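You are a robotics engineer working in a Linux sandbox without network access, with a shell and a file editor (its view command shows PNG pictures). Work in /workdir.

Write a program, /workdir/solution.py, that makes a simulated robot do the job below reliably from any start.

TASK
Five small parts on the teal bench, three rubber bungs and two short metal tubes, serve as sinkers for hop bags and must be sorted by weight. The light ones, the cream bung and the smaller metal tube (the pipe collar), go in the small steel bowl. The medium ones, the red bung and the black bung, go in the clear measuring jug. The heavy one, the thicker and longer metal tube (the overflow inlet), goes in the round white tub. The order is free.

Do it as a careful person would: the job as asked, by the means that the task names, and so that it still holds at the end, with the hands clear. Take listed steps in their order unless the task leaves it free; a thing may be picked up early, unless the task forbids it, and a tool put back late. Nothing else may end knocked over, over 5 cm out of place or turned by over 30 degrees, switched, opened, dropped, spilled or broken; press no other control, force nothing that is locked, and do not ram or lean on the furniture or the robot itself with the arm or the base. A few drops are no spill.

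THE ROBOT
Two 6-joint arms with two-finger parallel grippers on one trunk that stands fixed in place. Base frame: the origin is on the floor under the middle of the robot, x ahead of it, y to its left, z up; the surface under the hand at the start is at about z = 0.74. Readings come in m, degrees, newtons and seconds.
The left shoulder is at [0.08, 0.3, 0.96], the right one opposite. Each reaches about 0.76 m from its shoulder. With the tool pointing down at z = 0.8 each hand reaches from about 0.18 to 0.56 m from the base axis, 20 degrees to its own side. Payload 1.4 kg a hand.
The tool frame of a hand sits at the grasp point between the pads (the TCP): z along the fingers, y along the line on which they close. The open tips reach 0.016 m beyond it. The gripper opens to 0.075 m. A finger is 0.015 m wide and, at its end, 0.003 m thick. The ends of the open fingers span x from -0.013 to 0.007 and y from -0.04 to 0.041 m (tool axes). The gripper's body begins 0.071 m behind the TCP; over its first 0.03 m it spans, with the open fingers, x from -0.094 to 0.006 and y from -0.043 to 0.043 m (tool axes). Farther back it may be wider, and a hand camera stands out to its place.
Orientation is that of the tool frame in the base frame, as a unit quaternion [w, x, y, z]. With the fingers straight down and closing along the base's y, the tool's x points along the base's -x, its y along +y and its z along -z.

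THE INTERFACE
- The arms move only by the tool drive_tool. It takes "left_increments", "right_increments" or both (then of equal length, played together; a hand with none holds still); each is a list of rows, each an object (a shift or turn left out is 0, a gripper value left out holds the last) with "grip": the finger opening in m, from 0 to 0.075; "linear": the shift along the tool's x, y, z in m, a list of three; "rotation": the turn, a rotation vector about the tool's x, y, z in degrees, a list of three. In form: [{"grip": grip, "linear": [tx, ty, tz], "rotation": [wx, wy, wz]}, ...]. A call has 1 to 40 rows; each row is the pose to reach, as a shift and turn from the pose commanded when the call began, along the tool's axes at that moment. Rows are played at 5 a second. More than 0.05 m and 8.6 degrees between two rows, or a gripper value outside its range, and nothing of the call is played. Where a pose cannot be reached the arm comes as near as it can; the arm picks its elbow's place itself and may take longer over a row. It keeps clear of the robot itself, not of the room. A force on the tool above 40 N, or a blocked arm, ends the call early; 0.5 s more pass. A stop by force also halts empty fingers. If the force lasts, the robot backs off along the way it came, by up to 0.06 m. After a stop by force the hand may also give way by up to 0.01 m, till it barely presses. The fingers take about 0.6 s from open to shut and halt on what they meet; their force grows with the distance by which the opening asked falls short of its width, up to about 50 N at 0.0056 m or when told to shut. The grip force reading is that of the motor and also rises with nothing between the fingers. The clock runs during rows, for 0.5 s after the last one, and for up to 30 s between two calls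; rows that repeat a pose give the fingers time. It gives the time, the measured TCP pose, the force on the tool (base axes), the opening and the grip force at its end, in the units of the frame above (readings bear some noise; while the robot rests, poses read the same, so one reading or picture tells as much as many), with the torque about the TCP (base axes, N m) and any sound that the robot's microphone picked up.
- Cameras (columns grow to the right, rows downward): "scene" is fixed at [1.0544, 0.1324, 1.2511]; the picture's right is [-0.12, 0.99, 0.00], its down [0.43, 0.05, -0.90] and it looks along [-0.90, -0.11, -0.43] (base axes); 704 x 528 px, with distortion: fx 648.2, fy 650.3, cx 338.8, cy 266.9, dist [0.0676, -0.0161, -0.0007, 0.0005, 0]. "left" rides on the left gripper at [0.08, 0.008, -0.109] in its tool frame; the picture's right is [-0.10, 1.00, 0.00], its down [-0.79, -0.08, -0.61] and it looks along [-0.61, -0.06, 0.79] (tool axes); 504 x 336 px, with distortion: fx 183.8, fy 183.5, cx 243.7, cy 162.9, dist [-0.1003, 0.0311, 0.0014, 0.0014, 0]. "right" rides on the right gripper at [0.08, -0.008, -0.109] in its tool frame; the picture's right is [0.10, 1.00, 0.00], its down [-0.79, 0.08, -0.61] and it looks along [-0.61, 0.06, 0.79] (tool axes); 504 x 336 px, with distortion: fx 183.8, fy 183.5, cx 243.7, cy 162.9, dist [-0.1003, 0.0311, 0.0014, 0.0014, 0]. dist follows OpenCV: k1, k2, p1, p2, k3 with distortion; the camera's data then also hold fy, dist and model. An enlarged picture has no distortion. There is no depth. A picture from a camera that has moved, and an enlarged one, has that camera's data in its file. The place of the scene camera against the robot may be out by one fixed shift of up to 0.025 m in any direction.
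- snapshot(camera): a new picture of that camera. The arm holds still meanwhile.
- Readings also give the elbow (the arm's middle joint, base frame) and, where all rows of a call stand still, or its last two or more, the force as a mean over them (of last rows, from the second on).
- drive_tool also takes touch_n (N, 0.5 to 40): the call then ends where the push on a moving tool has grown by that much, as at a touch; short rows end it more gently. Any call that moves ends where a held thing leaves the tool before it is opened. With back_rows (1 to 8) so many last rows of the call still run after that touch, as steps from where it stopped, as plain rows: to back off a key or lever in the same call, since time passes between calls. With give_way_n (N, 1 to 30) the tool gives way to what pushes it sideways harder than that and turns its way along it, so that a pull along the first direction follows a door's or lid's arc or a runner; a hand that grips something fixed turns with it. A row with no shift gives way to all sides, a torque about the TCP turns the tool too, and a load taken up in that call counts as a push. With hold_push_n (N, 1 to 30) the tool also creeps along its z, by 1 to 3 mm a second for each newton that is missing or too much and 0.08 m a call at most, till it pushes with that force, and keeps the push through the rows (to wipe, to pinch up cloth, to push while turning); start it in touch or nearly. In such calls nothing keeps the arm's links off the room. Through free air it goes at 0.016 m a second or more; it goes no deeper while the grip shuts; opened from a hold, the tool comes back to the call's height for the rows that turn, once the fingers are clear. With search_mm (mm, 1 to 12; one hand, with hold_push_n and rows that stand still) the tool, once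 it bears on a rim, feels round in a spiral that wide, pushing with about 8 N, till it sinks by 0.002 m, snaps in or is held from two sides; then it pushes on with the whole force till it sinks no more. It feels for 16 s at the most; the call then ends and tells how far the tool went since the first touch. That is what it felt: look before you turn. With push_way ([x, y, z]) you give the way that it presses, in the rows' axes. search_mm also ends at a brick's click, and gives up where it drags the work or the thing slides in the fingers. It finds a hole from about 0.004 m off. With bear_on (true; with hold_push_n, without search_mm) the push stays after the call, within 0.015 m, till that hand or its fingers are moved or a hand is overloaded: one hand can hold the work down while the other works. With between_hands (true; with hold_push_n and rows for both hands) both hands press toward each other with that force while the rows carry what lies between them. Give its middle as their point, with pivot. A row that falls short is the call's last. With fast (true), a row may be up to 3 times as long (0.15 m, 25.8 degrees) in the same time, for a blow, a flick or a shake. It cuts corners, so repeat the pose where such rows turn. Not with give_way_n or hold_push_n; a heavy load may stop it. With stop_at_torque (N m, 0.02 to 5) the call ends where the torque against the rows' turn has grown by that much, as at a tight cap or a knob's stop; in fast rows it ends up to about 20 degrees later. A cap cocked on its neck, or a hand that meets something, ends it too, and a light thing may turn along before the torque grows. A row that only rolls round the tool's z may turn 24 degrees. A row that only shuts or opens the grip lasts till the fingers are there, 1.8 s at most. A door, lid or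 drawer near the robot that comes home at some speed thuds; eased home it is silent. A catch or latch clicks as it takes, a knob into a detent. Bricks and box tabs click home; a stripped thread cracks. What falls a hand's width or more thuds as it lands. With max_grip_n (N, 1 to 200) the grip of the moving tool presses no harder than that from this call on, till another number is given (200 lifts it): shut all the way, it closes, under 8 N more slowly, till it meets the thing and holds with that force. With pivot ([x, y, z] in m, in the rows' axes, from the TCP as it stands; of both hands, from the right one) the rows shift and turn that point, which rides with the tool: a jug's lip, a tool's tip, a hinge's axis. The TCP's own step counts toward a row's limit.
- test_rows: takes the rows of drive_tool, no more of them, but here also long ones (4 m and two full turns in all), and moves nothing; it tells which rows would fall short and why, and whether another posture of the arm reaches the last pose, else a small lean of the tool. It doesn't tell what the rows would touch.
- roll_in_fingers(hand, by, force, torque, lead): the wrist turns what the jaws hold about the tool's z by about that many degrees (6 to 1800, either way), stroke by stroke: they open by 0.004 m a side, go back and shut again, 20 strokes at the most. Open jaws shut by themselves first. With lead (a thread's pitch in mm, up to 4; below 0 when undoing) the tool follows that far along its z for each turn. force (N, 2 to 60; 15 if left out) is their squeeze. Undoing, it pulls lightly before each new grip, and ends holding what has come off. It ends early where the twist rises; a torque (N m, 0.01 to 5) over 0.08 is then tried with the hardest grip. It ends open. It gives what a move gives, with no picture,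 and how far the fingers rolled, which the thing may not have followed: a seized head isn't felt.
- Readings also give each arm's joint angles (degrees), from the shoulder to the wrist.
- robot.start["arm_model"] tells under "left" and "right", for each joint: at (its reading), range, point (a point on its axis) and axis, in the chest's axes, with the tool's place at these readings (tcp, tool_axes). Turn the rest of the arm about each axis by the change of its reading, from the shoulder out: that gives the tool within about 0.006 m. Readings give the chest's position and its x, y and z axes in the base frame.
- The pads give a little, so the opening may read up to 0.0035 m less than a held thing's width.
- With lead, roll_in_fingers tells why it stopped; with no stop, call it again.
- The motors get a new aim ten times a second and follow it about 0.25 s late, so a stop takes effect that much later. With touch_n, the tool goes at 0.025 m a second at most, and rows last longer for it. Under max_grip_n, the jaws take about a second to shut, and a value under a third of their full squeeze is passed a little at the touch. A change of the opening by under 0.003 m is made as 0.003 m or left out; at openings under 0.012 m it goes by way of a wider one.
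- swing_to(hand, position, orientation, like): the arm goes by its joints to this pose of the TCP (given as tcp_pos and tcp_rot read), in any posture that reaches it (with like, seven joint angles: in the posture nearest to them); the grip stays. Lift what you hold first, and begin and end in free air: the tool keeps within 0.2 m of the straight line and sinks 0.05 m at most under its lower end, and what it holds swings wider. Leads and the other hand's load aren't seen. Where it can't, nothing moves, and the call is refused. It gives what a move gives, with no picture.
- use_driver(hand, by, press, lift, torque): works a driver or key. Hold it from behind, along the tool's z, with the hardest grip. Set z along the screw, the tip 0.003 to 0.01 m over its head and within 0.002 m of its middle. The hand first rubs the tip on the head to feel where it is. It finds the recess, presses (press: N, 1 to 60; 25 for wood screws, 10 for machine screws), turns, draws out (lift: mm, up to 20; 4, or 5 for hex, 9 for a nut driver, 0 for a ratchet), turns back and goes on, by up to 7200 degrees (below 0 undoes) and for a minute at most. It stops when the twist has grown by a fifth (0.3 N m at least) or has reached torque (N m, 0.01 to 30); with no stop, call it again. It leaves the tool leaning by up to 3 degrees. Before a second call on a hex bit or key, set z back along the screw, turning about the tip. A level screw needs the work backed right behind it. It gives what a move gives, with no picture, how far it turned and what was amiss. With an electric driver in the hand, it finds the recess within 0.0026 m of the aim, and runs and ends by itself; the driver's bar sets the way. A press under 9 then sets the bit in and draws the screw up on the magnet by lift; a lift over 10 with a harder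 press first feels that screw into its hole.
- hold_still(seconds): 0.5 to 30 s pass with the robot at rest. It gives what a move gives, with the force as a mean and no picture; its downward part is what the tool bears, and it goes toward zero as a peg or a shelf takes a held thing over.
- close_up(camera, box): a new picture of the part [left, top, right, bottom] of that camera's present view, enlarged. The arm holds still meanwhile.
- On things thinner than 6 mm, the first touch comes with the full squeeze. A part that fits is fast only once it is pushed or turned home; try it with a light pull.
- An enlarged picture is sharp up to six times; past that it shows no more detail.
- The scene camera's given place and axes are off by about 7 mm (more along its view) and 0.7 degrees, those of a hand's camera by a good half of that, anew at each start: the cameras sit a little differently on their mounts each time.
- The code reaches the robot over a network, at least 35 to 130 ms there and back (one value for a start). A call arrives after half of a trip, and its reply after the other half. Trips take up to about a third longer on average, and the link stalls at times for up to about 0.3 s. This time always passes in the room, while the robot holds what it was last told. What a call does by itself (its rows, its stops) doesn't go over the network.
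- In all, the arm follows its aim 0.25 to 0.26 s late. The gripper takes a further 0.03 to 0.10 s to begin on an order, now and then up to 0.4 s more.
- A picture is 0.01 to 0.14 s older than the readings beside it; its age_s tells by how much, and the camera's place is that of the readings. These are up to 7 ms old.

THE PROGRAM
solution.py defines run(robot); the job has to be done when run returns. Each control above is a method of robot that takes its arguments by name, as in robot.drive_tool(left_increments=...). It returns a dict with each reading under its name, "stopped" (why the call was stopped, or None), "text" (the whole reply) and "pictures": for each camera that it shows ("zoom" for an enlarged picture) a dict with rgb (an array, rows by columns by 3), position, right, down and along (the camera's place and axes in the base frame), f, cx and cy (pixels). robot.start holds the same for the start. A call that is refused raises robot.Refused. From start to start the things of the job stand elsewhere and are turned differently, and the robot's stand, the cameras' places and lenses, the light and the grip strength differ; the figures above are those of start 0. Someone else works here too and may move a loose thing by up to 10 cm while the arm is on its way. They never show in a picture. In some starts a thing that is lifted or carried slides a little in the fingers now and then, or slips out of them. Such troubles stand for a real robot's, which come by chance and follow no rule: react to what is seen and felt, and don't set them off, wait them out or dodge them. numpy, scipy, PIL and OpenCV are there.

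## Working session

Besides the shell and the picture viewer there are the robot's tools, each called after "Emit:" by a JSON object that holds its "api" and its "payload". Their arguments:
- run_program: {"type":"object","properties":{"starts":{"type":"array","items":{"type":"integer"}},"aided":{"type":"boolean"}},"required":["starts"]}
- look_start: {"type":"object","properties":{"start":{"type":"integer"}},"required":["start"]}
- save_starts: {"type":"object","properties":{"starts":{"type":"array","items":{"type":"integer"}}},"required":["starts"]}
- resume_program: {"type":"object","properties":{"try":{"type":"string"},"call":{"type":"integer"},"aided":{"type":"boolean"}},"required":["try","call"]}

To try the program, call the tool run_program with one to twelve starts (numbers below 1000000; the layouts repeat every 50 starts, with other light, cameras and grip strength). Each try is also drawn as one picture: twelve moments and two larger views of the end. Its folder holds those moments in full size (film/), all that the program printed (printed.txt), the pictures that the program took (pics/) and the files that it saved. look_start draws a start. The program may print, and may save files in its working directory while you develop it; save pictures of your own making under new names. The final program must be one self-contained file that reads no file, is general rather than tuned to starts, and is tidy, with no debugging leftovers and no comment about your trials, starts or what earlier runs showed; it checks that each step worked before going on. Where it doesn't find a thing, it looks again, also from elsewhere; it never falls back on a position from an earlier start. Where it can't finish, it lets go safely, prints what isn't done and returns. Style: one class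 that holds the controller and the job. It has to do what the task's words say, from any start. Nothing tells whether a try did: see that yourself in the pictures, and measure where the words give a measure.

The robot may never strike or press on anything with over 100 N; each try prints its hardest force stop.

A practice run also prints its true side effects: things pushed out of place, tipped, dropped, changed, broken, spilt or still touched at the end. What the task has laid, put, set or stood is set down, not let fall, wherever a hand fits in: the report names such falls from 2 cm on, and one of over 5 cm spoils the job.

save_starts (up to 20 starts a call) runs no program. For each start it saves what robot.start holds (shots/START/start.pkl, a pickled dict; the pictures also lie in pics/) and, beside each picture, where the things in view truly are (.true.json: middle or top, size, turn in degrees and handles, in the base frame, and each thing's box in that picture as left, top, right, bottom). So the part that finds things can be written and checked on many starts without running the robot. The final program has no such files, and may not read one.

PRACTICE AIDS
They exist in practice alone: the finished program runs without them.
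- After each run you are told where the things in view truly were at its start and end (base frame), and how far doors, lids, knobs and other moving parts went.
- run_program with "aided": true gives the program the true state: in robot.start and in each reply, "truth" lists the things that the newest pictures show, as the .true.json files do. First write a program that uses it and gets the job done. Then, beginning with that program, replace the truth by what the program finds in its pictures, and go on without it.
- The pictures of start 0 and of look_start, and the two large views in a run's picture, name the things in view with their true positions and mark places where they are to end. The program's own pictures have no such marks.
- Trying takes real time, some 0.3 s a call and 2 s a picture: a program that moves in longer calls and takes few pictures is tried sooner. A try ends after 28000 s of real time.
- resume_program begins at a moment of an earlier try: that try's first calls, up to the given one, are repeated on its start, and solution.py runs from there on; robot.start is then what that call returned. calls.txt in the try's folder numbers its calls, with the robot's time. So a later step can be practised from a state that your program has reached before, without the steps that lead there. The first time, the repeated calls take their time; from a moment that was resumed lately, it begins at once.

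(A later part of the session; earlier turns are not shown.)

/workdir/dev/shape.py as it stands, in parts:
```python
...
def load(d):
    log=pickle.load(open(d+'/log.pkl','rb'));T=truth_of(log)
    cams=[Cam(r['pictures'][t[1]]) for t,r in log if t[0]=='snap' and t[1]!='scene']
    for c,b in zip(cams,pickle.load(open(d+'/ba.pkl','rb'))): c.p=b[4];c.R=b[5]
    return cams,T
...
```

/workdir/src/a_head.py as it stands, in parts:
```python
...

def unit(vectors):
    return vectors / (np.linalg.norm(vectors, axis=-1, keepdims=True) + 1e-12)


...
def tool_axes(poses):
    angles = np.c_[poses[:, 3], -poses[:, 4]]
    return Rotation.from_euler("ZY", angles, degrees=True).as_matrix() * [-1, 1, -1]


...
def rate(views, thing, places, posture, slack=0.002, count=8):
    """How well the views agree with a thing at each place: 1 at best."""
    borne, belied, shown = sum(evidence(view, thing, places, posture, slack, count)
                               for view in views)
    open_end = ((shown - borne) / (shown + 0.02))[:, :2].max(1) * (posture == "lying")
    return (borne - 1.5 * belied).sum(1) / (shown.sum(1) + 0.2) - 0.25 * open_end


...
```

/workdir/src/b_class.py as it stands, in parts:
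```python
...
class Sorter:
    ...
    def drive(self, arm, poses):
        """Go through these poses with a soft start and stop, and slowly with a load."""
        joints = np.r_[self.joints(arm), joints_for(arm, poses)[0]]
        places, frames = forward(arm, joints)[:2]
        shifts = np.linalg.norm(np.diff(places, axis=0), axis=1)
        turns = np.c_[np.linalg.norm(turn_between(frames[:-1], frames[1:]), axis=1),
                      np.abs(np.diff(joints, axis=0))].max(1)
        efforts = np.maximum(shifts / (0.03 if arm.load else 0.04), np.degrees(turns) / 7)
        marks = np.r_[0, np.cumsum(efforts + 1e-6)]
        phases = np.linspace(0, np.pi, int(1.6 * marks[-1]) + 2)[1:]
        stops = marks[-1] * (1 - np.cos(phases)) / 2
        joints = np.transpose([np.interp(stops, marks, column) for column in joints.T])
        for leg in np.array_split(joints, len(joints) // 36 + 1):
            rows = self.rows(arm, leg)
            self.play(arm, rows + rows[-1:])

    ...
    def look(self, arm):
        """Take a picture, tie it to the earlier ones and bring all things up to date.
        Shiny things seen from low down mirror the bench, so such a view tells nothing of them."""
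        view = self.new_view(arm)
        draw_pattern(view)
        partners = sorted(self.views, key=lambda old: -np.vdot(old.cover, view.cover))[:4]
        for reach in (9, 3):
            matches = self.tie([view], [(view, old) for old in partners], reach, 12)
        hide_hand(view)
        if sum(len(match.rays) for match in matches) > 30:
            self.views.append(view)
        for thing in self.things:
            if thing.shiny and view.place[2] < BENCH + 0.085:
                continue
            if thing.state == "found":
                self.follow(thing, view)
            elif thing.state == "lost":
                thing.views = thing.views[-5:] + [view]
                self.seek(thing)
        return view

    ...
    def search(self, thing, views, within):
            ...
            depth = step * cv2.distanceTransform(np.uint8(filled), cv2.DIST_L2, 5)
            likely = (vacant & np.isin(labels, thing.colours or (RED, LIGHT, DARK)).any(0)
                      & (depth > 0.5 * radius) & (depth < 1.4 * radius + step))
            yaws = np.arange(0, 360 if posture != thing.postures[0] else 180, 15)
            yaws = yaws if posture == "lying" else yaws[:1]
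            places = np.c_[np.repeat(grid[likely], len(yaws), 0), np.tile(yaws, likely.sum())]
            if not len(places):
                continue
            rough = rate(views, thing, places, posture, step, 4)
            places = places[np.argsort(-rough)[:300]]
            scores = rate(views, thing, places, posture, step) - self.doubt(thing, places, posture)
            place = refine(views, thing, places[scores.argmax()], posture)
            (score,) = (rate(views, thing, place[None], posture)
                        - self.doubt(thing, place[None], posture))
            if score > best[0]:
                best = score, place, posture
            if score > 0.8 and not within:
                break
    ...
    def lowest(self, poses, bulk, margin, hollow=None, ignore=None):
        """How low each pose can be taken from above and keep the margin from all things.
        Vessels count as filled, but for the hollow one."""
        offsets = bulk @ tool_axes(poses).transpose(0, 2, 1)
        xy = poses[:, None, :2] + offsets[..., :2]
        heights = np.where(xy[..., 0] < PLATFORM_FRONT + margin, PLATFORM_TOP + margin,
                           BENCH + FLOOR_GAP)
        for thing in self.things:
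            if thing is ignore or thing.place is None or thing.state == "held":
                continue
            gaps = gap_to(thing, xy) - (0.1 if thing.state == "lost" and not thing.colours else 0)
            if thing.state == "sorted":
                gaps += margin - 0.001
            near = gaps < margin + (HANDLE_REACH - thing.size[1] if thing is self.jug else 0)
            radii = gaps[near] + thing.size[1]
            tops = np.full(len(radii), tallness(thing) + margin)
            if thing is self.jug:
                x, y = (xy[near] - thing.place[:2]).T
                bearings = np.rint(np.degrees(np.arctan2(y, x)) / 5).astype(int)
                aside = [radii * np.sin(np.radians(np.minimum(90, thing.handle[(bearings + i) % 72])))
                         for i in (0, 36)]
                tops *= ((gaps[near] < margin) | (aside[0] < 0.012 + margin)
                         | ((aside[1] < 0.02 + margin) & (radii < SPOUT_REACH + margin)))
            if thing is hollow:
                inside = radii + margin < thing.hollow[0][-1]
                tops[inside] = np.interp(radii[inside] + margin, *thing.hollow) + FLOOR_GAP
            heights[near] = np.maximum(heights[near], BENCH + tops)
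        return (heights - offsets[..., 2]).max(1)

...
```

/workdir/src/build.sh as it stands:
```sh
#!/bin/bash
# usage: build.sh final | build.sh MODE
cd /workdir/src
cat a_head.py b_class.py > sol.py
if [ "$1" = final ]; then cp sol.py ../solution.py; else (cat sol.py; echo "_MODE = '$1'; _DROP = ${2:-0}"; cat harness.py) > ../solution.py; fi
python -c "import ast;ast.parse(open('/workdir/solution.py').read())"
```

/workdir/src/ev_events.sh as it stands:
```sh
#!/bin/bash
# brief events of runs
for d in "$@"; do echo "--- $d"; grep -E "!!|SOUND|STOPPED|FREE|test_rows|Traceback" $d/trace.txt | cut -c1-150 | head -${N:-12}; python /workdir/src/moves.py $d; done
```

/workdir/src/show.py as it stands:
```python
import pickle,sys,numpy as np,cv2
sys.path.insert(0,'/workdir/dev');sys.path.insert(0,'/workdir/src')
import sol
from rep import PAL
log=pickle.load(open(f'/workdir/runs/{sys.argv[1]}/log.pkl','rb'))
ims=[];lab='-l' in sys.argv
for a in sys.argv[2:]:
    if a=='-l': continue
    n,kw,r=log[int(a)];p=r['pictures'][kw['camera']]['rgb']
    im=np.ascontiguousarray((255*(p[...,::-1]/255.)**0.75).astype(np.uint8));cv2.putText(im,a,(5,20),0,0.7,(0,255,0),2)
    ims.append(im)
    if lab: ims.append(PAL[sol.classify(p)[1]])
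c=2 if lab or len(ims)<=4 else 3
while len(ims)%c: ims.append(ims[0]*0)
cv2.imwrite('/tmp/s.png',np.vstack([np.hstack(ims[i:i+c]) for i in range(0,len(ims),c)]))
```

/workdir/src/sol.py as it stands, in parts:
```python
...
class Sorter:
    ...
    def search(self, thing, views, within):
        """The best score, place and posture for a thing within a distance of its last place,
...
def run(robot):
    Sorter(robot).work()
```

Emit:
{"api": "run_program", "payload": {"starts": [53,58,59,66,68,71,72,73,75,77,78,79], "aided": true}}

```text
start 53: the program ran to its end; ended at 356 s after 276 calls; force stops 0; side effects: none; picture: runs/015_start53/film.png
truly, at the start (base frame, m): pipe collar middle [0.36, 0.27, 0.749], turned -90.0 degrees; weighing bowl middle [0.49, 0.269, 0.763], turned -66.0 degrees; rubber bung middle [0.257, 0.236, 0.754], turned 122.0 degrees; rubber bung middle [0.351, -0.011, 0.754], turned 69.0 degrees; measuring jug middle [0.573, 0.037, 0.812], turned 84.0 degrees; rubber bung middle [0.304, 0.088, 0.754], turned 32.0 degrees; overflow inlet middle [0.35, -0.14, 0.753], turned -90.0 degrees; grist tub middle [0.52, -0.15, 0.783], turned -90.0 degrees; teaspoon middle [0.52, -0.47, 0.747], turned -85.0 degrees; yeast glass middle [0.645, -0.31, 0.79], turned -90.0 degrees; lid middle [0.675, -0.11, 0.829], turned -83.0 degrees; hop jar middle [0.675, -0.11, 0.786], turned -83.0 degrees; crown cap middle [0.69, -0.5, 0.743], turned -90.0 degrees; grain scoop middle [0.715, 0.13, 0.761], turned -87.0 degrees; lid middle [0.6, -0.64, 0.859], turned -102.0 degrees; malt jar middle [0.6, -0.64, 0.801], turned -102.0 degrees
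truly, at the end (base frame, m): pipe collar middle [0.488, 0.291, 0.756], turned -86.0 degrees; weighing bowl middle [0.49, 0.269, 0.763], turned -66.0 degrees; rubber bung middle [0.49, 0.256, 0.761], turned 136.0 degrees; measuring jug middle [0.574, 0.036, 0.812], turned 84.0 degrees; overflow inlet middle [0.522, -0.15, 0.757], turned -75.0 degrees; grist tub middle [0.52, -0.15, 0.783], turned -90.0 degrees; teaspoon middle [0.52, -0.47, 0.747], turned -85.0 degrees; lid middle [0.6, -0.64, 0.859], turned -102.0 degrees; middle bench drawer middle [0.4, -0.19, 0.628], slid to 0.0 (shut 0.0, open 0.34); right bench drawer middle [0.4, -0.64, 0.628], slid to 0.0 (shut 0.0, open 0.34); yeast glass middle [0.645, -0.31, 0.79], turned -90.0 degrees; malt jar middle [0.6, -0.64, 0.801], turned -102.0 degrees
truly, parts that move: kitchen scale tare button slides from 0 (shut) to 2 (open) mm: -0 at the start, -0 to -0 on the way, -0 at the end; left bench drawer slides from 0 (shut) to 340 (open) mm: 0 at the start, 0 to 0 on the way, 0 at the end; middle bench drawer slides from 0 (shut) to 340 (open) mm: 0 at the start, 0 to 0 on the way, 0 at the end; dial turns from 0 (shut) to 355 (open) degrees: 0 at the start, 0 to 0 on the way, 0 at the end; right bench drawer slides from 0 (shut) to 340 (open) mm: 0 at the start, 0 to 0 on the way, 0 at the end
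calls 277 clock 355.9 cpu 73

start 58: the program ran to its end; ended at 339 s after 276 calls; force stops 0; side effects: none; picture: runs/015_start58/film.png
truly, at the start (base frame, m): pipe collar middle [0.36, 0.27, 0.749], turned -90.0 degrees; weighing bowl middle [0.486, 0.377, 0.763], turned -109.0 degrees; rubber bung middle [0.427, 0.132, 0.754], turned 144.0 degrees; rubber bung middle [0.348, 0.012, 0.754], turned 3.0 degrees; measuring jug middle [0.575, 0.06, 0.812], turned 0.0 degrees; rubber bung middle [0.233, 0.1, 0.754], turned 93.0 degrees; overflow inlet middle [0.35, -0.14, 0.753], turned -90.0 degrees; grist tub middle [0.504, -0.142, 0.783], turned -116.0 degrees; teaspoon middle [0.52, -0.47, 0.747], turned -85.0 degrees; yeast glass middle [0.645, -0.31, 0.79], turned -90.0 degrees; lid middle [0.675, -0.11, 0.829], turned -83.0 degrees; hop jar middle [0.675, -0.11, 0.786], turned -83.0 degrees; crown cap middle [0.69, -0.5, 0.743], turned -90.0 degrees; grain scoop middle [0.715, 0.13, 0.761], turned -87.0 degrees; lid middle [0.6, -0.64, 0.859], turned -102.0 degrees; malt jar middle [0.6, -0.64, 0.801], turned -102.0 degrees
truly, at the end (base frame, m): pipe collar middle [0.479, 0.392, 0.756], turned -80.0 degrees; weighing bowl middle [0.486, 0.377, 0.763], turned -109.0 degrees; rubber bung middle [0.49, 0.361, 0.761], turned -171.0 degrees; measuring jug middle [0.578, 0.058, 0.812], turned 0.0 degrees; overflow inlet middle [0.505, -0.144, 0.757], turned -75.0 degrees; grist tub middle [0.504, -0.142, 0.783], turned -116.0 degrees; teaspoon middle [0.52, -0.47, 0.747], turned -85.0 degrees; lid middle [0.6, -0.64, 0.859], turned -102.0 degrees; yeast glass middle [0.645, -0.31, 0.79], turned -90.0 degrees; malt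 jar middle [0.6, -0.64, 0.801], turned -102.0 degrees
truly, parts that move: kitchen scale tare button slides from 0 (shut) to 2 (open) mm: -0 at the start, -0 to -0 on the way, -0 at the end
calls 277 clock 339.1 cpu 76

start 59: the program ran to its end; ended at 344 s after 278 calls; force stops 0; side effects: none; picture: runs/015_start59/film.png
truly, at the start (base frame, m): pipe collar middle [0.36, 0.27, 0.749], turned -90.0 degrees; weighing bowl middle [0.568, 0.324, 0.763], turned 109.0 degrees; rubber bung middle [0.337, 0.142, 0.754], turned -136.0 degrees; rubber bung middle [0.315, -0.079, 0.754], turned 147.0 degrees; measuring jug middle [0.514, 0.097, 0.812], turned 60.0 degrees; rubber bung middle [0.249, 0.02, 0.754], turned 159.0 degrees; overflow inlet middle [0.35, -0.14, 0.753], turned -90.0 degrees; grist tub middle [0.531, -0.122, 0.783], turned 98.0 degrees; yeast glass middle [0.645, -0.31, 0.79], turned -90.0 degrees; teaspoon middle [0.52, -0.47, 0.747], turned -85.0 degrees; lid middle [0.675, -0.11, 0.829], turned -83.0 degrees; hop jar middle [0.675, -0.11, 0.786], turned -83.0 degrees; crown cap middle [0.69, -0.5, 0.743], turned -90.0 degrees; grain scoop middle [0.715, 0.13, 0.761], turned -87.0 degrees; lid middle [0.6, -0.64, 0.859], turned -102.0 degrees; malt jar middle [0.6, -0.64, 0.801], turned -102.0 degrees
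truly, at the end (base frame, m): pipe collar middle [0.568, 0.343, 0.756], turned -90.0 degrees; weighing bowl middle [0.568, 0.323, 0.763], turned 109.0 degrees; rubber bung middle [0.568, 0.306, 0.761], turned -105.0 degrees; measuring jug middle [0.515, 0.096, 0.812], turned 61.0 degrees; overflow inlet middle [0.514, -0.128, 0.757], turned -75.0 degrees; grist tub middle [0.531, -0.122, 0.783], turned 98.0 degrees; teaspoon middle [0.52, -0.47, 0.747], turned -85.0 degrees; lid middle [0.6, -0.64, 0.859], turned -102.0 degrees; right bench drawer middle [0.4, -0.64, 0.628], slid to 0.0 (shut 0.0, open 0.34); middle bench drawer middle [0.4, -0.19, 0.628], slid to 0.0 (shut 0.0, open 0.34); yeast glass middle [0.645, -0.31, 0.79], turned -90.0 degrees; malt jar middle [0.6, -0.64, 0.801], turned -102.0 degrees
truly, parts that move: kitchen scale tare button slides from 0 (shut) to 2 (open) mm: -0 at the start, -0 to -0 on the way, -0 at the end; dial turns from 0 (shut) to 355 (open) degrees: 0 at the start, 0 to 0 on the way, 0 at the end; right bench drawer slides from 0 (shut) to 340 (open) mm: 0 at the start, 0 to 0 on the way, 0 at the end; middle bench drawer slides from 0 (shut) to 340 (open) mm: 0 at the start, 0 to 0 on the way, 0 at the end
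calls 279 clock 343.5 cpu 77

start 66: the program ran to its end; ended at 369 s after 277 calls; force stops 0; side effects: none; picture: runs/015_start66/film.png
truly, at the start (base frame, m): pipe collar middle [0.36, 0.22, 0.749], turned -90.0 degrees; weighing bowl middle [0.553, 0.321, 0.763], turned 130.0 degrees; rubber bung middle [0.36, 0.149, 0.754], turned -32.0 degrees; rubber bung middle [0.391, -0.085, 0.754], turned 172.0 degrees; measuring jug middle [0.524, 0.033, 0.812], turned -119.0 degrees; rubber bung middle [0.322, 0.039, 0.754], turned 27.0 degrees; overflow inlet middle [0.35, -0.19, 0.753], turned -90.0 degrees; grist tub middle [0.526, -0.186, 0.783], turned -103.0 degrees; yeast glass middle [0.645, -0.36, 0.79], turned -90.0 degrees; teaspoon middle [0.52, -0.52, 0.747], turned -85.0 degrees; lid middle [0.675, -0.16, 0.829], turned -83.0 degrees; hop jar middle [0.675, -0.16, 0.786], turned -83.0 degrees; grain scoop middle [0.715, 0.08, 0.761], turned -87.0 degrees; lid middle [0.6, -0.69, 0.859], turned -102.0 degrees; grain bowl middle [0.829, 0.351, 0.79], turned -75.0 degrees; malt jar middle [0.6, -0.69, 0.801], turned -102.0 degrees
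truly, at the end (base frame, m): pipe collar middle [0.552, 0.339, 0.756], turned -92.0 degrees; weighing bowl middle [0.553, 0.321, 0.763], turned 130.0 degrees; rubber bung middle [0.553, 0.304, 0.761], turned -2.0 degrees; measuring jug middle [0.527, 0.031, 0.812], turned -120.0 degrees; overflow inlet middle [0.528, -0.187, 0.757], turned -75.0 degrees; grist tub middle [0.526, -0.186, 0.783], turned -103.0 degrees; teaspoon middle [0.52, -0.52, 0.747], turned -85.0 degrees; middle bench drawer middle [0.4, -0.24, 0.628], slid to 0.0 (shut 0.0, open 0.34); yeast glass middle [0.645, -0.36, 0.79], turned -90.0 degrees
truly, parts that move: kitchen scale tare button slides from 0 (shut) to 2 (open) mm: -0 at the start, -0 to -0 on the way, -0 at the end; capper bell slides from 0 (shut) to 32 (open) mm: 0 at the start, 0 to 0 on the way, 0 at the end; dial turns from 0 (shut) to 355 (open) degrees: 0 at the start, 0 to 0 on the way, 0 at the end; middle bench drawer slides from 0 (shut) to 340 (open) mm: 0 at the start, 0 to 0 on the way, 0 at the end
calls 278 clock 368.8 cpu 82

start 68: the program did not end by itself; ended at 80 s after 61 calls; force stops 0; side effects: bung is still touched; picture: runs/015_start68/film.png
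truly, at the start (base frame, m): pipe collar middle [0.41, 0.27, 0.749], turned -90.0 degrees; weighing bowl middle [0.554, 0.282, 0.763], turned -102.0 degrees; rubber bung middle [0.442, 0.201, 0.754], turned 151.0 degrees; rubber bung middle [0.334, -0.074, 0.754], turned 137.0 degrees; measuring jug middle [0.594, 0.055, 0.812], turned -81.0 degrees; rubber bung middle [0.323, 0.135, 0.754], turned 143.0 degrees; overflow inlet middle [0.4, -0.14, 0.753], turned -90.0 degrees; grist tub middle [0.558, -0.165, 0.783], turned -90.0 degrees; teaspoon middle [0.57, -0.47, 0.747], turned -85.0 degrees; yeast glass middle [0.695, -0.31, 0.79], turned -90.0 degrees; lid middle [0.725, -0.11, 0.829], turned -83.0 degrees; hop jar middle [0.725, -0.11, 0.786], turned -83.0 degrees; lid middle [0.65, -0.64, 0.859], turned -102.0 degrees; grain scoop middle [0.765, 0.13, 0.761], turned -87.0 degrees; malt jar middle [0.65, -0.64, 0.801], turned -102.0 degrees
truly, at the end (base frame, m): pipe collar middle [0.41, 0.27, 0.749], turned -90.0 degrees; weighing bowl middle [0.554, 0.282, 0.763], turned -102.0 degrees; rubber bung middle [0.437, 0.202, 0.783], turned 151.0 degrees; rubber bung middle [0.334, -0.074, 0.754], turned 137.0 degrees; measuring jug middle [0.594, 0.055, 0.812], turned -81.0 degrees; rubber bung middle [0.323, 0.135, 0.754], turned 143.0 degrees; overflow inlet middle [0.4, -0.14, 0.753], turned -90.0 degrees; grist tub middle [0.558, -0.165, 0.783], turned -90.0 degrees; grain scoop middle [0.765, 0.13, 0.761], turned -87.0 degrees; teaspoon middle [0.57, -0.47, 0.747], turned -85.0 degrees; middle bench drawer middle [0.45, -0.19, 0.628], slid to 0.0 (shut 0.0, open 0.34); hop jar middle [0.725, -0.11, 0.786], turned -83.0 degrees; lid middle [0.725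, -0.11, 0.829], turned -83.0 degrees; right bench drawer middle [0.45, -0.64, 0.628], slid to 0.0 (shut 0.0, open 0.34)
truly, parts that move: middle bench drawer slides from 0 (shut) to 340 (open) mm: 0 at the start, 0 to 0 on the way, 0 at the end; left bench drawer slides from 0 (shut) to 340 (open) mm: 0 at the start, 0 to 0 on the way, 0 at the end; right bench drawer slides from 0 (shut) to 340 (open) mm: 0 at the start, 0 to 0 on the way, 0 at the end; kitchen scale tare button slides from 0 (shut) to 2 (open) mm: -0 at the start, -0 to -0 on the way, -0 at the end

start 71: the program ran to its end; ended at 350 s after 283 calls; force stops 0; side effects: none; picture: runs/015_start71/film.png
truly, at the start (base frame, m): pipe collar middle [0.36, 0.22, 0.749], turned -90.0 degrees; weighing bowl middle [0.539, 0.279, 0.763], turned -172.0 degrees; rubber bung middle [0.42, 0.222, 0.754], turned 34.0 degrees; rubber bung middle [0.251, -0.011, 0.754], turned -160.0 degrees; measuring jug middle [0.574, 0.049, 0.812], turned 75.0 degrees; rubber bung middle [0.382, 0.144, 0.754], turned -20.0 degrees; overflow inlet middle [0.35, -0.19, 0.753], turned -90.0 degrees; grist tub middle [0.52, -0.155, 0.783], turned -81.0 degrees; yeast glass middle [0.645, -0.36, 0.79], turned -90.0 degrees; teaspoon middle [0.52, -0.52, 0.747], turned -85.0 degrees; lid middle [0.675, -0.16, 0.829], turned -83.0 degrees; hop jar middle [0.675, -0.16, 0.786], turned -83.0 degrees; kitchen scale tare button middle [0.764, -0.175, 0.759], slid to -0.0 (shut 0.0, open 0.002); grain scoop middle [0.715, 0.08, 0.761], turned -87.0 degrees; lid middle [0.6, -0.69, 0.859], turned -102.0 degrees; malt jar middle [0.6, -0.69, 0.801], turned -102.0 degrees
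truly, at the end (base frame, m): pipe collar middle [0.539, 0.296, 0.756], turned -92.0 degrees; weighing bowl middle [0.539, 0.279, 0.763], turned -173.0 degrees; rubber bung middle [0.538, 0.261, 0.761], turned 45.0 degrees; measuring jug middle [0.575, 0.048, 0.812], turned 75.0 degrees; overflow inlet middle [0.52, -0.157, 0.757], turned -75.0 degrees; grist tub middle [0.52, -0.155, 0.783], turned -82.0 degrees; teaspoon middle [0.52, -0.52, 0.747], turned -85.0 degrees; middle bench drawer middle [0.4, -0.24, 0.628], slid to 0.0 (shut 0.0, open 0.34); yeast glass middle [0.645, -0.36, 0.79], turned -90.0 degrees; lid middle [0.6, -0.69, 0.859], turned -102.0 degrees
truly, parts that move: kitchen scale tare button slides from 0 (shut) to 2 (open) mm: -0 at the start, -0 to -0 on the way, -0 at the end; dial turns from 0 (shut) to 355 (open) degrees: 0 at the start, 0 to 0 on the way, 0 at the end; middle bench drawer slides from 0 (shut) to 340 (open) mm: 0 at the start, 0 to 0 on the way, 0 at the end
calls 284 clock 349.6 cpu 83

start 72: the program ran to its end; ended at 363 s after 279 calls; force stops 0; side effects: none; picture: runs/015_start72/film.png
truly, at the start (base frame, m): pipe collar middle [0.36, 0.27, 0.749], turned -90.0 degrees; weighing bowl middle [0.426, 0.364, 0.763], turned 101.0 degrees; rubber bung middle [0.453, 0.198, 0.754], turned 169.0 degrees; rubber bung middle [0.287, 0.024, 0.754], turned -135.0 degrees; measuring jug middle [0.56, 0.143, 0.812], turned -94.0 degrees; rubber bung middle [0.44, 0.04, 0.754], turned -56.0 degrees; overflow inlet middle [0.35, -0.14, 0.753], turned -90.0 degrees; grist tub middle [0.497, -0.174, 0.783], turned -98.0 degrees; yeast glass middle [0.645, -0.31, 0.79], turned -90.0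 degrees; teaspoon middle [0.52, -0.47, 0.747], turned -85.0 degrees; lid middle [0.675, -0.11, 0.829], turned -83.0 degrees; hop jar middle [0.675, -0.11, 0.786], turned -83.0 degrees; grain scoop middle [0.715, 0.13, 0.761], turned -87.0 degrees; lid middle [0.6, -0.64, 0.859], turned -102.0 degrees; malt jar middle [0.6, -0.64, 0.801], turned -102.0 degrees; beer bottle middle [0.83, -0.38, 0.853], turned -67.0 degrees
truly, at the end (base frame, m): pipe collar middle [0.43, 0.345, 0.756], turned -75.0 degrees; weighing bowl middle [0.426, 0.364, 0.763], turned 100.0 degrees; rubber bung middle [0.419, 0.38, 0.761], turned -161.0 degrees; measuring jug middle [0.561, 0.143, 0.812], turned -95.0 degrees; overflow inlet middle [0.498, -0.175, 0.757], turned -75.0 degrees; grist tub middle [0.497, -0.174, 0.783], turned -98.0 degrees; teaspoon middle [0.52, -0.47, 0.747], turned -85.0 degrees; lid middle [0.6, -0.64, 0.859], turned -102.0 degrees; middle bench drawer middle [0.4, -0.19, 0.628], slid to 0.0 (shut 0.0, open 0.34); yeast glass middle [0.645, -0.31, 0.79], turned -90.0 degrees; malt jar middle [0.6, -0.64, 0.801], turned -102.0 degrees
truly, parts that move: kitchen scale tare button slides from 0 (shut) to 2 (open) mm: -0 at the start, -0 to -0 on the way, -0 at the end; middle bench drawer slides from 0 (shut) to 340 (open) mm: 0 at the start, 0 to 0 on the way, 0 at the end
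calls 280 clock 362.8 cpu 72

start 73: the program ran to its end; ended at 356 s after 280 calls; force stops 0; side effects: none; picture: runs/015_start73/film.png
truly, at the start (base frame, m): pipe collar middle [0.41, 0.27, 0.749], turned -90.0 degrees; weighing bowl middle [0.603, 0.305, 0.763], turned -4.0 degrees; rubber bung middle [0.322, 0.142, 0.754], turned -106.0 degrees; rubber bung middle [0.438, -0.023, 0.754], turned 49.0 degrees; measuring jug middle [0.62, 0.097, 0.812], turned 67.0 degrees; rubber bung middle [0.459, 0.111, 0.754], turned 140.0 degrees; overflow inlet middle [0.4, -0.14, 0.753], turned -90.0 degrees; grist tub middle [0.502, -0.262, 0.783], turned 8.0 degrees; teaspoon middle [0.57, -0.47, 0.747], turned -85.0 degrees; yeast glass middle [0.695, -0.31, 0.79], turned -90.0 degrees; lid middle [0.725, -0.11, 0.829], turned -83.0 degrees; hop jar middle [0.725, -0.11, 0.786], turned -83.0 degrees; crown cap middle [0.74, -0.5, 0.743], turned -90.0 degrees; lid middle [0.65, -0.64, 0.859], turned -102.0 degrees; grain scoop middle [0.765, 0.13, 0.761], turned -87.0 degrees; malt jar middle [0.65, -0.64, 0.801], turned -102.0 degrees
truly, at the end (base frame, m): pipe collar middle [0.602, 0.325, 0.756], turned -90.0 degrees; weighing bowl middle [0.603, 0.305, 0.763], turned -4.0 degrees; rubber bung middle [0.602, 0.289, 0.761], turned -76.0 degrees; measuring jug middle [0.622, 0.097, 0.812], turned 67.0 degrees; overflow inlet middle [0.501, -0.262, 0.757], turned -90.0 degrees; grist tub middle [0.502, -0.262, 0.783], turned 8.0 degrees; teaspoon middle [0.57, -0.47, 0.747], turned -85.0 degrees; left bench drawer middle [0.45, 0.26, 0.628], slid to 0.0 (shut 0.0, open 0.34); right bench drawer middle [0.45, -0.64, 0.628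], slid to 0.0 (shut 0.0, open 0.34); middle bench drawer middle [0.45, -0.19, 0.628], slid to 0.0 (shut 0.0, open 0.34)
truly, parts that move: middle bench drawer slides from 0 (shut) to 340 (open) mm: 0 at the start, 0 to 0 on the way, 0 at the end; left bench drawer slides from 0 (shut) to 340 (open) mm: 0 at the start, 0 to 0 on the way, 0 at the end; right bench drawer slides from 0 (shut) to 340 (open) mm: 0 at the start, 0 to 0 on the way, 0 at the end; kitchen scale tare button slides from 0 (shut) to 2 (open) mm: -0 at the start, -0 to -0 on the way, -0 at the end
calls 281 clock 356.4 cpu 74

start 75: the program ran to its end; ended at 379 s after 288 calls; force stops 0; side effects: none; picture: runs/015_start75/film.png
truly, at the start (base frame, m): pipe collar middle [0.31, 0.22, 0.749], turned -90.0 degrees; weighing bowl middle [0.474, 0.161, 0.763], turned 92.0 degrees; rubber bung middle [0.3, 0.145, 0.754], turned -96.0 degrees; rubber bung middle [0.254, -0.053, 0.754], turned 145.0 degrees; measuring jug middle [0.496, 0.004, 0.812], turned -7.0 degrees; rubber bung middle [0.252, 0.048, 0.754], turned 77.0 degrees; overflow inlet middle [0.3, -0.19, 0.753], turned -90.0 degrees; grist tub middle [0.476, -0.185, 0.783], turned 16.0 degrees; yeast glass middle [0.595, -0.36, 0.79], turned -90.0 degrees; lid middle [0.625, -0.16, 0.829], turned -83.0 degrees; teaspoon middle [0.47, -0.52, 0.747], turned -85.0 degrees; hop jar middle [0.625, -0.16, 0.786], turned -83.0 degrees; kitchen scale tare button middle [0.714, -0.175, 0.759], slid to -0.0 (shut 0.0, open 0.002); crown cap middle [0.64, -0.55, 0.743], turned -90.0 degrees; grain scoop middle [0.665, 0.08, 0.761], turned -87.0 degrees; grain bowl middle [0.779, 0.351, 0.79], turned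 -75.0 degrees
truly, at the end (base frame, m): pipe collar middle [0.48, 0.14, 0.756], turned -75.0 degrees; weighing bowl middle [0.474, 0.161, 0.763], turned 92.0 degrees; rubber bung middle [0.476, 0.177, 0.761], turned -84.0 degrees; measuring jug middle [0.5, 0.005, 0.812], turned -7.0 degrees; overflow inlet middle [0.461, -0.192, 0.757], turned -75.0 degrees; grist tub middle [0.476, -0.185, 0.783], turned 16.0 degrees; teaspoon middle [0.47, -0.52, 0.747], turned -85.0 degrees; yeast glass middle [0.595, -0.36, 0.79], turned -90.0 degrees; lid middle [0.55, -0.69, 0.859], turned -102.0 degrees; malt jar middle [0.55, -0.69, 0.801], turned -102.0 degrees; crown cap middle [0.64, -0.49, 0.743], turned -90.0 degrees
truly, parts that move: kitchen scale tare button slides from 0 (shut) to 2 (open) mm: -0 at the start, -0 to -0 on the way, -0 at the end; capper bell slides from 0 (shut) to 32 (open) mm: 0 at the start, 0 to 0 on the way, 0 at the end; dial turns from 0 (shut) to 355 (open) degrees: 0 at the start, 0 to 0 on the way, 0 at the end
calls 289 clock 378.9 cpu 83

start 77: the program did not end by itself; ended at 99 s after 65 calls; force stops 0; side effects: bung is still touched; picture: runs/015_start77/film.png
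truly, at the start (base frame, m): pipe collar middle [0.36, 0.22, 0.749], turned -90.0 degrees; weighing bowl middle [0.491, 0.286, 0.763], turned 44.0 degrees; rubber bung middle [0.234, 0.152, 0.754], turned 68.0 degrees; rubber bung middle [0.29, -0.013, 0.754], turned -169.0 degrees; measuring jug middle [0.565, 0.069, 0.812], turned 180.0 degrees; rubber bung middle [0.421, 0.036, 0.754], turned 65.0 degrees; overflow inlet middle [0.35, -0.19, 0.753], turned -90.0 degrees; grist tub middle [0.506, -0.214, 0.783], turned 172.0 degrees; middle bench drawer middle [0.4, -0.24, 0.628], slid to 0.0 (shut 0.0, open 0.34); yeast glass middle [0.645, -0.36, 0.79], turned -90.0 degrees; teaspoon middle [0.52, -0.52, 0.747], turned -85.0 degrees; lid middle [0.675, -0.16, 0.829], turned -83.0 degrees; hop jar middle [0.675, -0.16, 0.786], turned -83.0 degrees; crown cap middle [0.69, -0.49, 0.743], turned -90.0 degrees; kitchen scale tare button middle [0.764, -0.175, 0.759], slid to -0.0 (shut 0.0, open 0.002); grain scoop middle [0.715, 0.08, 0.761], turned -87.0 degrees
truly, at the end (base frame, m): pipe collar middle [0.36, 0.22, 0.749], turned -90.0 degrees; weighing bowl middle [0.491, 0.286, 0.763], turned 44.0 degrees; rubber bung middle [0.492, 0.268, 0.844], turned 113.0 degrees; rubber bung middle [0.29, -0.013, 0.754], turned -169.0 degrees; measuring jug middle [0.565, 0.069, 0.812], turned 180.0 degrees; rubber bung middle [0.421, 0.036, 0.754], turned 65.0 degrees; overflow inlet middle [0.35, -0.19, 0.753], turned -90.0 degrees; grist tub middle [0.506, -0.214, 0.783], turned 172.0 degrees; grain scoop middle [0.715, 0.08, 0.761], turned -87.0 degrees; grain bowl middle [0.829, 0.351, 0.79], turned -75.0 degrees; teaspoon middle [0.52, -0.52, 0.747],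 turned -85.0 degrees; middle bench drawer middle [0.4, -0.24, 0.628], slid to 0.0 (shut 0.0, open 0.34); yeast glass middle [0.645, -0.36, 0.79], turned -90.0 degrees
truly, parts that move: middle bench drawer slides from 0 (shut) to 340 (open) mm: 0 at the start, 0 to 0 on the way, 0 at the end; kitchen scale tare button slides from 0 (shut) to 2 (open) mm: -0 at the start, -0 to -0 on the way, -0 at the end; left bench drawer slides from 0 (shut) to 340 (open) mm: 0 at the start, 0 to 0 on the way, 0 at the end

start 78: the program ran to its end; ended at 359 s after 276 calls; force stops 0; side effects: none; picture: runs/015_start78/film.png
truly, at the start (base frame, m): pipe collar middle [0.36, 0.22, 0.749], turned -90.0 degrees; weighing bowl middle [0.554, 0.303, 0.763], turned -141.0 degrees; rubber bung middle [0.253, 0.067, 0.754], turned -74.0 degrees; rubber bung middle [0.274, -0.147, 0.754], turned -174.0 degrees; measuring jug middle [0.537, 0.021, 0.812], turned -59.0 degrees; rubber bung middle [0.342, -0.042, 0.754], turned -122.0 degrees; overflow inlet middle [0.35, -0.19, 0.753], turned -90.0 degrees; grist tub middle [0.45, -0.318, 0.783], turned 102.0 degrees; yeast glass middle [0.645, -0.36, 0.79], turned -90.0 degrees; teaspoon middle [0.52, -0.52, 0.747], turned -85.0 degrees; lid middle [0.675, -0.16, 0.829], turned -83.0 degrees; hop jar middle [0.675, -0.16, 0.786], turned -83.0 degrees; grain scoop middle [0.715, 0.08, 0.761], turned -87.0 degrees; kitchen scale tare button middle [0.764, -0.175, 0.759], slid to -0.0 (shut 0.0, open 0.002); crown cap middle [0.69, -0.55, 0.743], turned -90.0 degrees; lid middle [0.6, -0.69, 0.859], turned -102.0 degrees
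truly, at the end (base frame, m): pipe collar middle [0.553, 0.318, 0.756], turned -89.0 degrees; weighing bowl middle [0.554, 0.303, 0.763], turned -141.0 degrees; rubber bung middle [0.555, 0.287, 0.761], turned -14.0 degrees; measuring jug middle [0.538, 0.021, 0.812], turned -59.0 degrees; overflow inlet middle [0.451, -0.32, 0.757], turned -90.0 degrees; grist tub middle [0.45, -0.318, 0.783], turned 102.0 degrees; teaspoon middle [0.52, -0.52, 0.747], turned -85.0 degrees; middle bench drawer middle [0.4, -0.24, 0.628], slid to 0.0 (shut 0.0, open 0.34); yeast glass middle [0.645, -0.36, 0.79], turned -90.0 degrees; lid middle [0.6, -0.69, 0.859], turned -102.0 degrees
truly, parts that move: kitchen scale tare button slides from 0 (shut) to 2 (open) mm: -0 at the start, -0 to -0 on the way, -0 at the end; capper bell slides from 0 (shut) to 32 (open) mm: 0 at the start, 0 to 0 on the way, 0 at the end; middle bench drawer slides from 0 (shut) to 340 (open) mm: 0 at the start, 0 to 0 on the way, 0 at the end
calls 277 clock 359.0 cpu 79

start 79: the program ran to its end; ended at 358 s after 281 calls; force stops 0; side effects: none; picture: runs/015_start79/film.png
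truly, at the start (base frame, m): pipe collar middle [0.41, 0.22, 0.749], turned -90.0 degrees; weighing bowl middle [0.617, 0.208, 0.763], turned 7.0 degrees; rubber bung middle [0.441, 0.128, 0.754], turned 77.0 degrees; rubber bung middle [0.328, -0.114, 0.754], turned -81.0 degrees; measuring jug middle [0.586, 0.026, 0.812], turned -38.0 degrees; rubber bung middle [0.41, -0.073, 0.754], turned 149.0 degrees; overflow inlet middle [0.4, -0.19, 0.753], turned -90.0 degrees; grist tub middle [0.541, -0.307, 0.783], turned 79.0 degrees; yeast glass middle [0.695, -0.36, 0.79], turned -90.0 degrees; teaspoon middle [0.57, -0.52, 0.747], turned -85.0 degrees; lid middle [0.725, -0.16, 0.829], turned -83.0 degrees; hop jar middle [0.725, -0.16, 0.786], turned -83.0 degrees; grain scoop middle [0.765, 0.08, 0.761], turned -87.0 degrees
truly, at the end (base frame, m): pipe collar middle [0.627, 0.226, 0.756], turned -120.0 degrees; weighing bowl middle [0.617, 0.208, 0.763], turned 6.0 degrees; rubber bung middle [0.612, 0.191, 0.761], turned 92.0 degrees; measuring jug middle [0.59, 0.024, 0.812], turned -38.0 degrees; overflow inlet middle [0.541, -0.309, 0.757], turned -90.0 degrees; grist tub middle [0.541, -0.307, 0.783], turned 79.0 degrees; teaspoon middle [0.57, -0.52, 0.747], turned -85.0 degrees; middle bench drawer middle [0.45, -0.24, 0.628], slid to 0.0 (shut 0.0, open 0.34); left bench drawer middle [0.45, 0.21, 0.628], slid to 0.0 (shut 0.0, open 0.34)
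truly, parts that move: middle bench drawer slides from 0 (shut) to 340 (open) mm: 0 at the start, 0 to 0 on the way, 0 at the end; left bench drawer slides from 0 (shut) to 340 (open) mm: 0 at the start, 0 to 0 on the way, 0 at the end; kitchen scale tare button slides from 0 (shut) to 2 (open) mm: -0 at the start, -0 to -0 on the way, -0 at the end; dial turns from 0 (shut) to 355 (open) degrees: 0 at the start, 0 to 0 on the way, 0 at the end
calls 282 clock 358.1 cpu 78
```

```bash
cd /workdir/runs; for d in 015_start68 015_start77; do ls -la $d | head -12; tail -3 $d/calls.txt | cut -c1-150; cat $d/printed.txt | tail -5; done; free -m; cat /sys/fs/cgroup/memory.max /sys/fs/cgroup/memory.events 2>/dev/null; dmesg 2>/dev/null | tail -3; df -h /workdir | tail -1; du -sh /workdir/runs
```

```text
total 1440
drwxr-xr-x  4 agent agent    4096 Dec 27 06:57 .
drwxr-xr-x 54 agent agent    4096 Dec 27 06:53 ..
-rw-r--r--  1 agent agent    1211 Jan  1  1970 calls.txt
drwxr-xr-x  2 agent agent    4096 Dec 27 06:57 film
-rw-r--r--  1 agent agent 1383729 Jan  1  1970 film.png
drwxr-xr-x  2 agent agent    4096 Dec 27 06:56 pics
-rw-r--r--  1 agent agent       0 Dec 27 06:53 printed.txt
-rw-r--r--  1 agent agent   68119 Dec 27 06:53 solution.py
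59 78.3 s drive_tool
60 79.8 s drive_tool
61 79.8 s snapshot
total 1396
drwxr-xr-x  4 agent agent    4096 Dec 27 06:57 .
drwxr-xr-x 54 agent agent    4096 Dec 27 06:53 ..
-rw-r--r--  1 agent agent    1290 Jan  1  1970 calls.txt
drwxr-xr-x  2 agent agent    4096 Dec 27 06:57 film
-rw-r--r--  1 agent agent 1339000 Jan  1  1970 film.png
drwxr-xr-x  2 agent agent    4096 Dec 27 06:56 pics
-rw-r--r--  1 agent agent       0 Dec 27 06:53 printed.txt
-rw-r--r--  1 agent agent   68119 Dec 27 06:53 solution.py
63 94.9 s test_rows
64 99.1 s drive_tool
65 99.1 s snapshot
               total        used        free      shared  buff/cache   available
Mem:            3984         351        3276          13         580        3633
Swap:              0           0           0
/dev/vda        252G  3.8G   78G   5% /
2.3G	/workdir/runs
```

```bash
cd /workdir/src; export OMP_NUM_THREADS=1 OPENBLAS_NUM_THREADS=1
cat > replay.py <<'E'
"""Feed a logged run back to the program: checks that it makes the same calls; reports peak memory."""
import sys,pickle,tracemalloc,time,numpy as np,resource
sys.path.insert(0,'/workdir/src');import sol
class R:
    class Refused(Exception): pass
    def __init__(s,log): s.log=log;s.i=0;s.start=log[0][2];s.worst=0
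    def __getattr__(s,name):
        def call(**kw):
            s.i+=1;n,k,r=s.log[s.i]
            assert n==name and k.keys()==kw.keys(),(s.i,n,name)
            for key in kw:
                if key.endswith('increments'):
                    assert len(k[key])==len(kw[key]),(s.i,'rows')
                    for a,b in zip(k[key],kw[key]):
                        if 'linear' in a: s.worst=max(s.worst,np.abs(np.subtract(a['linear'],b['linear'])).max())
            return r
        return call
peak={};cpu={}
def wrap(name):
    f=getattr(sol.Sorter,name)
    def g(*a,**k):
        base=tracemalloc.get_traced_memory()[0];tracemalloc.reset_peak();t=time.process_time();r=f(*a,**k)
        peak[name]=max(peak.get(name,0),round((tracemalloc.get_traced_memory()[1]-base)/1e6));cpu[name]=round(cpu.get(name,0)+time.process_time()-t,1);return r
    setattr(sol.Sorter,name,g)
if '-m' in sys.argv:
    for n in 'search tie plan_release plan_grasp routes'.split(): wrap(n)
for d in sys.argv[1:]:
    if d=='-m': continue
    r=R(pickle.load(open(f'/workdir/runs/{d}/log.pkl','rb')))
    if '-m' in sys.argv: tracemalloc.start()
    t=time.process_time()
    try: sol.run(r);print(d,'same calls',r.i,len(r.log)-1,'worst %.2g'%r.worst,'cpu %.0f'%(time.process_time()-t))
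    except AssertionError as e: print(d,'diverged',e,'worst %.2g'%r.worst)
    print('   peak MB',peak,'cpu',cpu,'kept',round(tracemalloc.get_traced_memory()[0]/1e6),'maxrss',resource.getrusage(0).ru_maxrss//1000)
E
python replay.py -m 015_start53
```

```text
015_start53 same calls 276 276 worst 0 cpu 106
   peak MB {'routes': 2, 'tie': 26, 'search': 299, 'plan_grasp': 1, 'plan_release': 525} cpu {'routes': 2.5, 'tie': 36.1, 'search': 22.6, 'plan_grasp': 8.3, 'plan_release': 20.2} kept 0 maxrss 746
```

```bash
cd /workdir/src; export OMP_NUM_THREADS=1 OPENBLAS_NUM_THREADS=1
python - <<'E'
p='b_class.py';s=open(p).read()
def rep(a,b,n=1):
    global s
    assert s.count(a)==n,(a,s.count(a))
    s=s.replace(a,b)
rep('''        offsets = bulk @ tool_axes(poses).transpose(0, 2, 1)
        xy =''','''        if len(poses) > 100:
            return np.concatenate([self.lowest(some, bulk, margin, hollow, ignore)
                                   for some in batches(poses, 100)])
        offsets = bulk @ tool_axes(poses).transpose(0, 2, 1)
        xy =''')
rep('''            rough = rate(views, thing, places, posture, step, 4)
''','''            rough = np.concatenate([rate(views, thing, some, posture, step, 4)
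                                    for some in batches(places, 1000)])
''')
rep('''            self.views.append(view)
''','''            self.views.append(view)
            del self.views[len(self.survey):-45]
''')
rep('''        for leg in np.array_split(joints, len(joints) // 36 + 1):
''','''        for leg in batches(joints, 35):
''')
open(p,'w').write(s)
p='a_head.py';s=open(p).read()
rep('''def unit(vectors):''','''def batches(rows, most):
    return np.array_split(rows, (len(rows) - 1) // most + 1)


def unit(vectors):''')
open(p,'w').write(s)
E
./build.sh work 0; (python replay.py -m 015_start53 & python replay.py 015_start79; wait); cd ../runs; N=6 ../src/ev_events.sh 015_start{53,58,59,66,71,72,73,75,78,79}; rm -rf 00[3-9]_* 010_*
```

```text
015_start79 same calls 281 281 worst 0 cpu 68
   peak MB {} cpu {} kept 0 maxrss 326
015_start53 same calls 276 276 worst 0 cpu 105
   peak MB {'routes': 2, 'tie': 26, 'search': 12, 'plan_grasp': 1, 'plan_release': 21} cpu {'routes': 2.5, 'tie': 36.4, 'search': 24.7, 'plan_grasp': 8.4, 'plan_release': 17.0} kept 0 maxrss 307
--- 015_start53
[189 t= 240.4] look l [  0.579   0.015   0.957 -30.48   49.953] stray 0.0mm 0.00 FREE | white.+1,-3 steel.+1,+1 measu.+1,-1 red.+1,+1 (0.2s)
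[205 t= 256.2] look l [  0.584   0.015   0.872 -29.941  49.78 ] stray 0.0mm 0.00 FREE | white.+1,-3 steel.+1,+1 measu.+1,-1 red.+1,+1 (0.3s)
[208 t= 260.0]    SOUND: ['heard: thud']
[210 t= 261.6] look l [  0.586   0.015   0.927 -30.013  49.61 ] stray 0.0mm 0.00 FREE | white.+1,-3 steel.+1,+1 measu.+1,-0 red.+1,+1 (0.2s)
[236 t= 292.4] look l [  0.589   0.012   0.958 -29.801  51.029] stray 0.0mm 0.00 FREE | white.+1,-3 steel.+1,+1 measu.+1,-1 (0.3s)
[248 t= 304.1] look l [  0.588   0.012   0.869 -30.04   50.173] stray 0.0mm 0.00 FREE | white.+1,-3 steel.+1,+1 measu.+1,-1 (0.3s)
--- 015_start58
[173 t= 216.2]    test_rows: left hand would fall short: row 11, 12, 13, 14, 15, 16 (row 11: the arm would meet the robot's body; short by 0.016 m and
[195 t= 238.7] look l [  0.565   0.05    0.955 -30.928  40.005] stray 0.0mm 0.00 FREE | white*+1,-4 steel.+1,+0 measu.+0,-2 red.+1,-0 (0.2s)
[206 t= 248.3] look l [  0.57    0.053   0.868 -29.944  40.064] stray 0.6mm 0.09 FREE | white*+1,-4 steel.+1,+0 measu.+0,-2 red.+1,-0 (0.3s)
[209 t= 251.8]    SOUND: ['heard: thud']
[211 t= 253.4] look l [  0.571   0.053   0.922 -29.938  38.961] stray 0.0mm 0.00 FREE | white*+1,-4 steel.+1,+0 measu.-3,+0 red.+1,-0 (0.3s)
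[237 t= 281.0] look l [  0.568   0.051   0.96  -29.662  40.763] stray 0.0mm 0.00 FREE | white*+1,-4 steel.+1,+0 measu.-2,-0 (0.3s)
[209 t= 251.8]       truth measuring jug [0.575, 0.06, 0.812] -> [0.578, 0.058, 0.812] 0.0 0
--- 015_start59
[208 t= 250.8]    SOUND: ['heard: thud']
--- 015_start66
[210 t= 269.4]    SOUND: ['heard: thud']
[210 t= 269.4]       truth measuring jug [0.524, 0.033, 0.812] -> [0.527, 0.031, 0.812] -120.0 0
--- 015_start71
[201 t= 240.5] look l [  0.582   0.03    0.961 -29.962  50.431] stray 0.0mm 0.00 FREE | white*+2,-2 steel.-0,+0 measu.+1,-1 red.+0,-2 (0.3s)
[212 t= 250.2] look l [  0.583   0.027   0.873 -29.926  50.307] stray 0.0mm 0.00 FREE | white*+1,-2 steel.-0,+0 measu*+1,-0 red.+0,-2 (0.3s)
[215 t= 253.7]    SOUND: ['heard: thud']
[217 t= 255.2] look l [  0.583   0.027   0.921 -30.016  49.549] stray 0.0mm 0.00 FREE | white*+1,-2 steel.-0,+0 measu.+0,-0 red.+0,-2 (0.3s)
[244 t= 285.9] look l [  0.581   0.024   0.956 -30.258  50.113] stray 0.0mm 0.00 FREE | white.+1,-2 steel.-0,+0 measu.+0,-1 (0.3s)
[255 t= 295.6] look l [  0.586   0.026   0.87  -29.941  50.156] stray 0.0mm 0.00 FREE | white.+1,-2 steel.-0,+0 measu.+0,-1 (0.3s)
[ 48 t=  70.4]       truth cream bung [0.42, 0.222, 0.754] -> [0.398, 0.28, 0.754] 30.0 0
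--- 015_start72
[212 t= 265.8]    SOUND: ['heard: thud']
--- 015_start73
[200 t= 251.3] look l [  0.625   0.08    0.964 -15.067  55.435] stray 0.7mm 0.25 FREE | white.+1,-3 steel.+1,+1 measu.+2,-0 red.+1,-1 (0.2s)
[214 t= 265.4]    SOUND: ['heard: thud']
--- 015_start75
--- 015_start78
[209 t= 262.3]    SOUND: ['heard: thud']
--- 015_start79
[205 t= 253.7]    SOUND: ['heard: thud']
[205 t= 253.7]       truth measuring jug [0.586, 0.026, 0.812] -> [0.589, 0.025, 0.812] -38.0 0
```

```bash
cd /workdir/src; python show.py 015_start53 189 205 -l; cd ../runs; for d in 01[1-5]*; do grep -E "truth (cream|red|black|pipe|overf|steel|white|meas)" $d/trace.txt 2>/dev/null | python -c "
import sys,re,numpy as np
for l in sys.stdin:
    m=re.search(r'truth (.*?) (\[.*?\]) -> (\[.*?\])',l);a,b=np.array(eval(m[2])),np.array(eval(m[3]))
    if abs(a[2]-b[2])<0.001 and np.linalg.norm(a-b)>0.03: print('$d',l.strip()[:110])
"; done
```

```text
011_start0 [ 51 t=  69.4]       truth cream bung [0.327, 0.199, 0.754] -> [0.359, 0.115, 0.754] 109.0 0
011_start1 [159 t= 204.8]       truth black bung [0.421, -0.066, 0.754] -> [0.497, -0.005, 0.754] 79.0 0
012_start7 [ 72 t=  89.3]       truth cream bung [0.354, 0.178, 0.754] -> [0.385, 0.124, 0.754] -180.0 0
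013_start2 [ 68 t=  95.9]       truth cream bung [0.385, 0.095, 0.754] -> [0.324, 0.111, 0.754] 163.0 0
013_start2 [ 69 t=  96.9]       truth cream bung [0.324, 0.111, 0.754] -> [0.289, 0.12, 0.754] 166.0 0
013_start6 [236 t= 295.2]       truth black bung [0.307, -0.049, 0.754] -> [0.346, -0.03, 0.754] 53.0 0
013_start6 [237 t= 296.2]       truth black bung [0.346, -0.03, 0.754] -> [0.376, -0.015, 0.754] 52.0 0
015_start71 [ 48 t=  70.4]       truth cream bung [0.42, 0.222, 0.754] -> [0.398, 0.28, 0.754] 30.0 0
```

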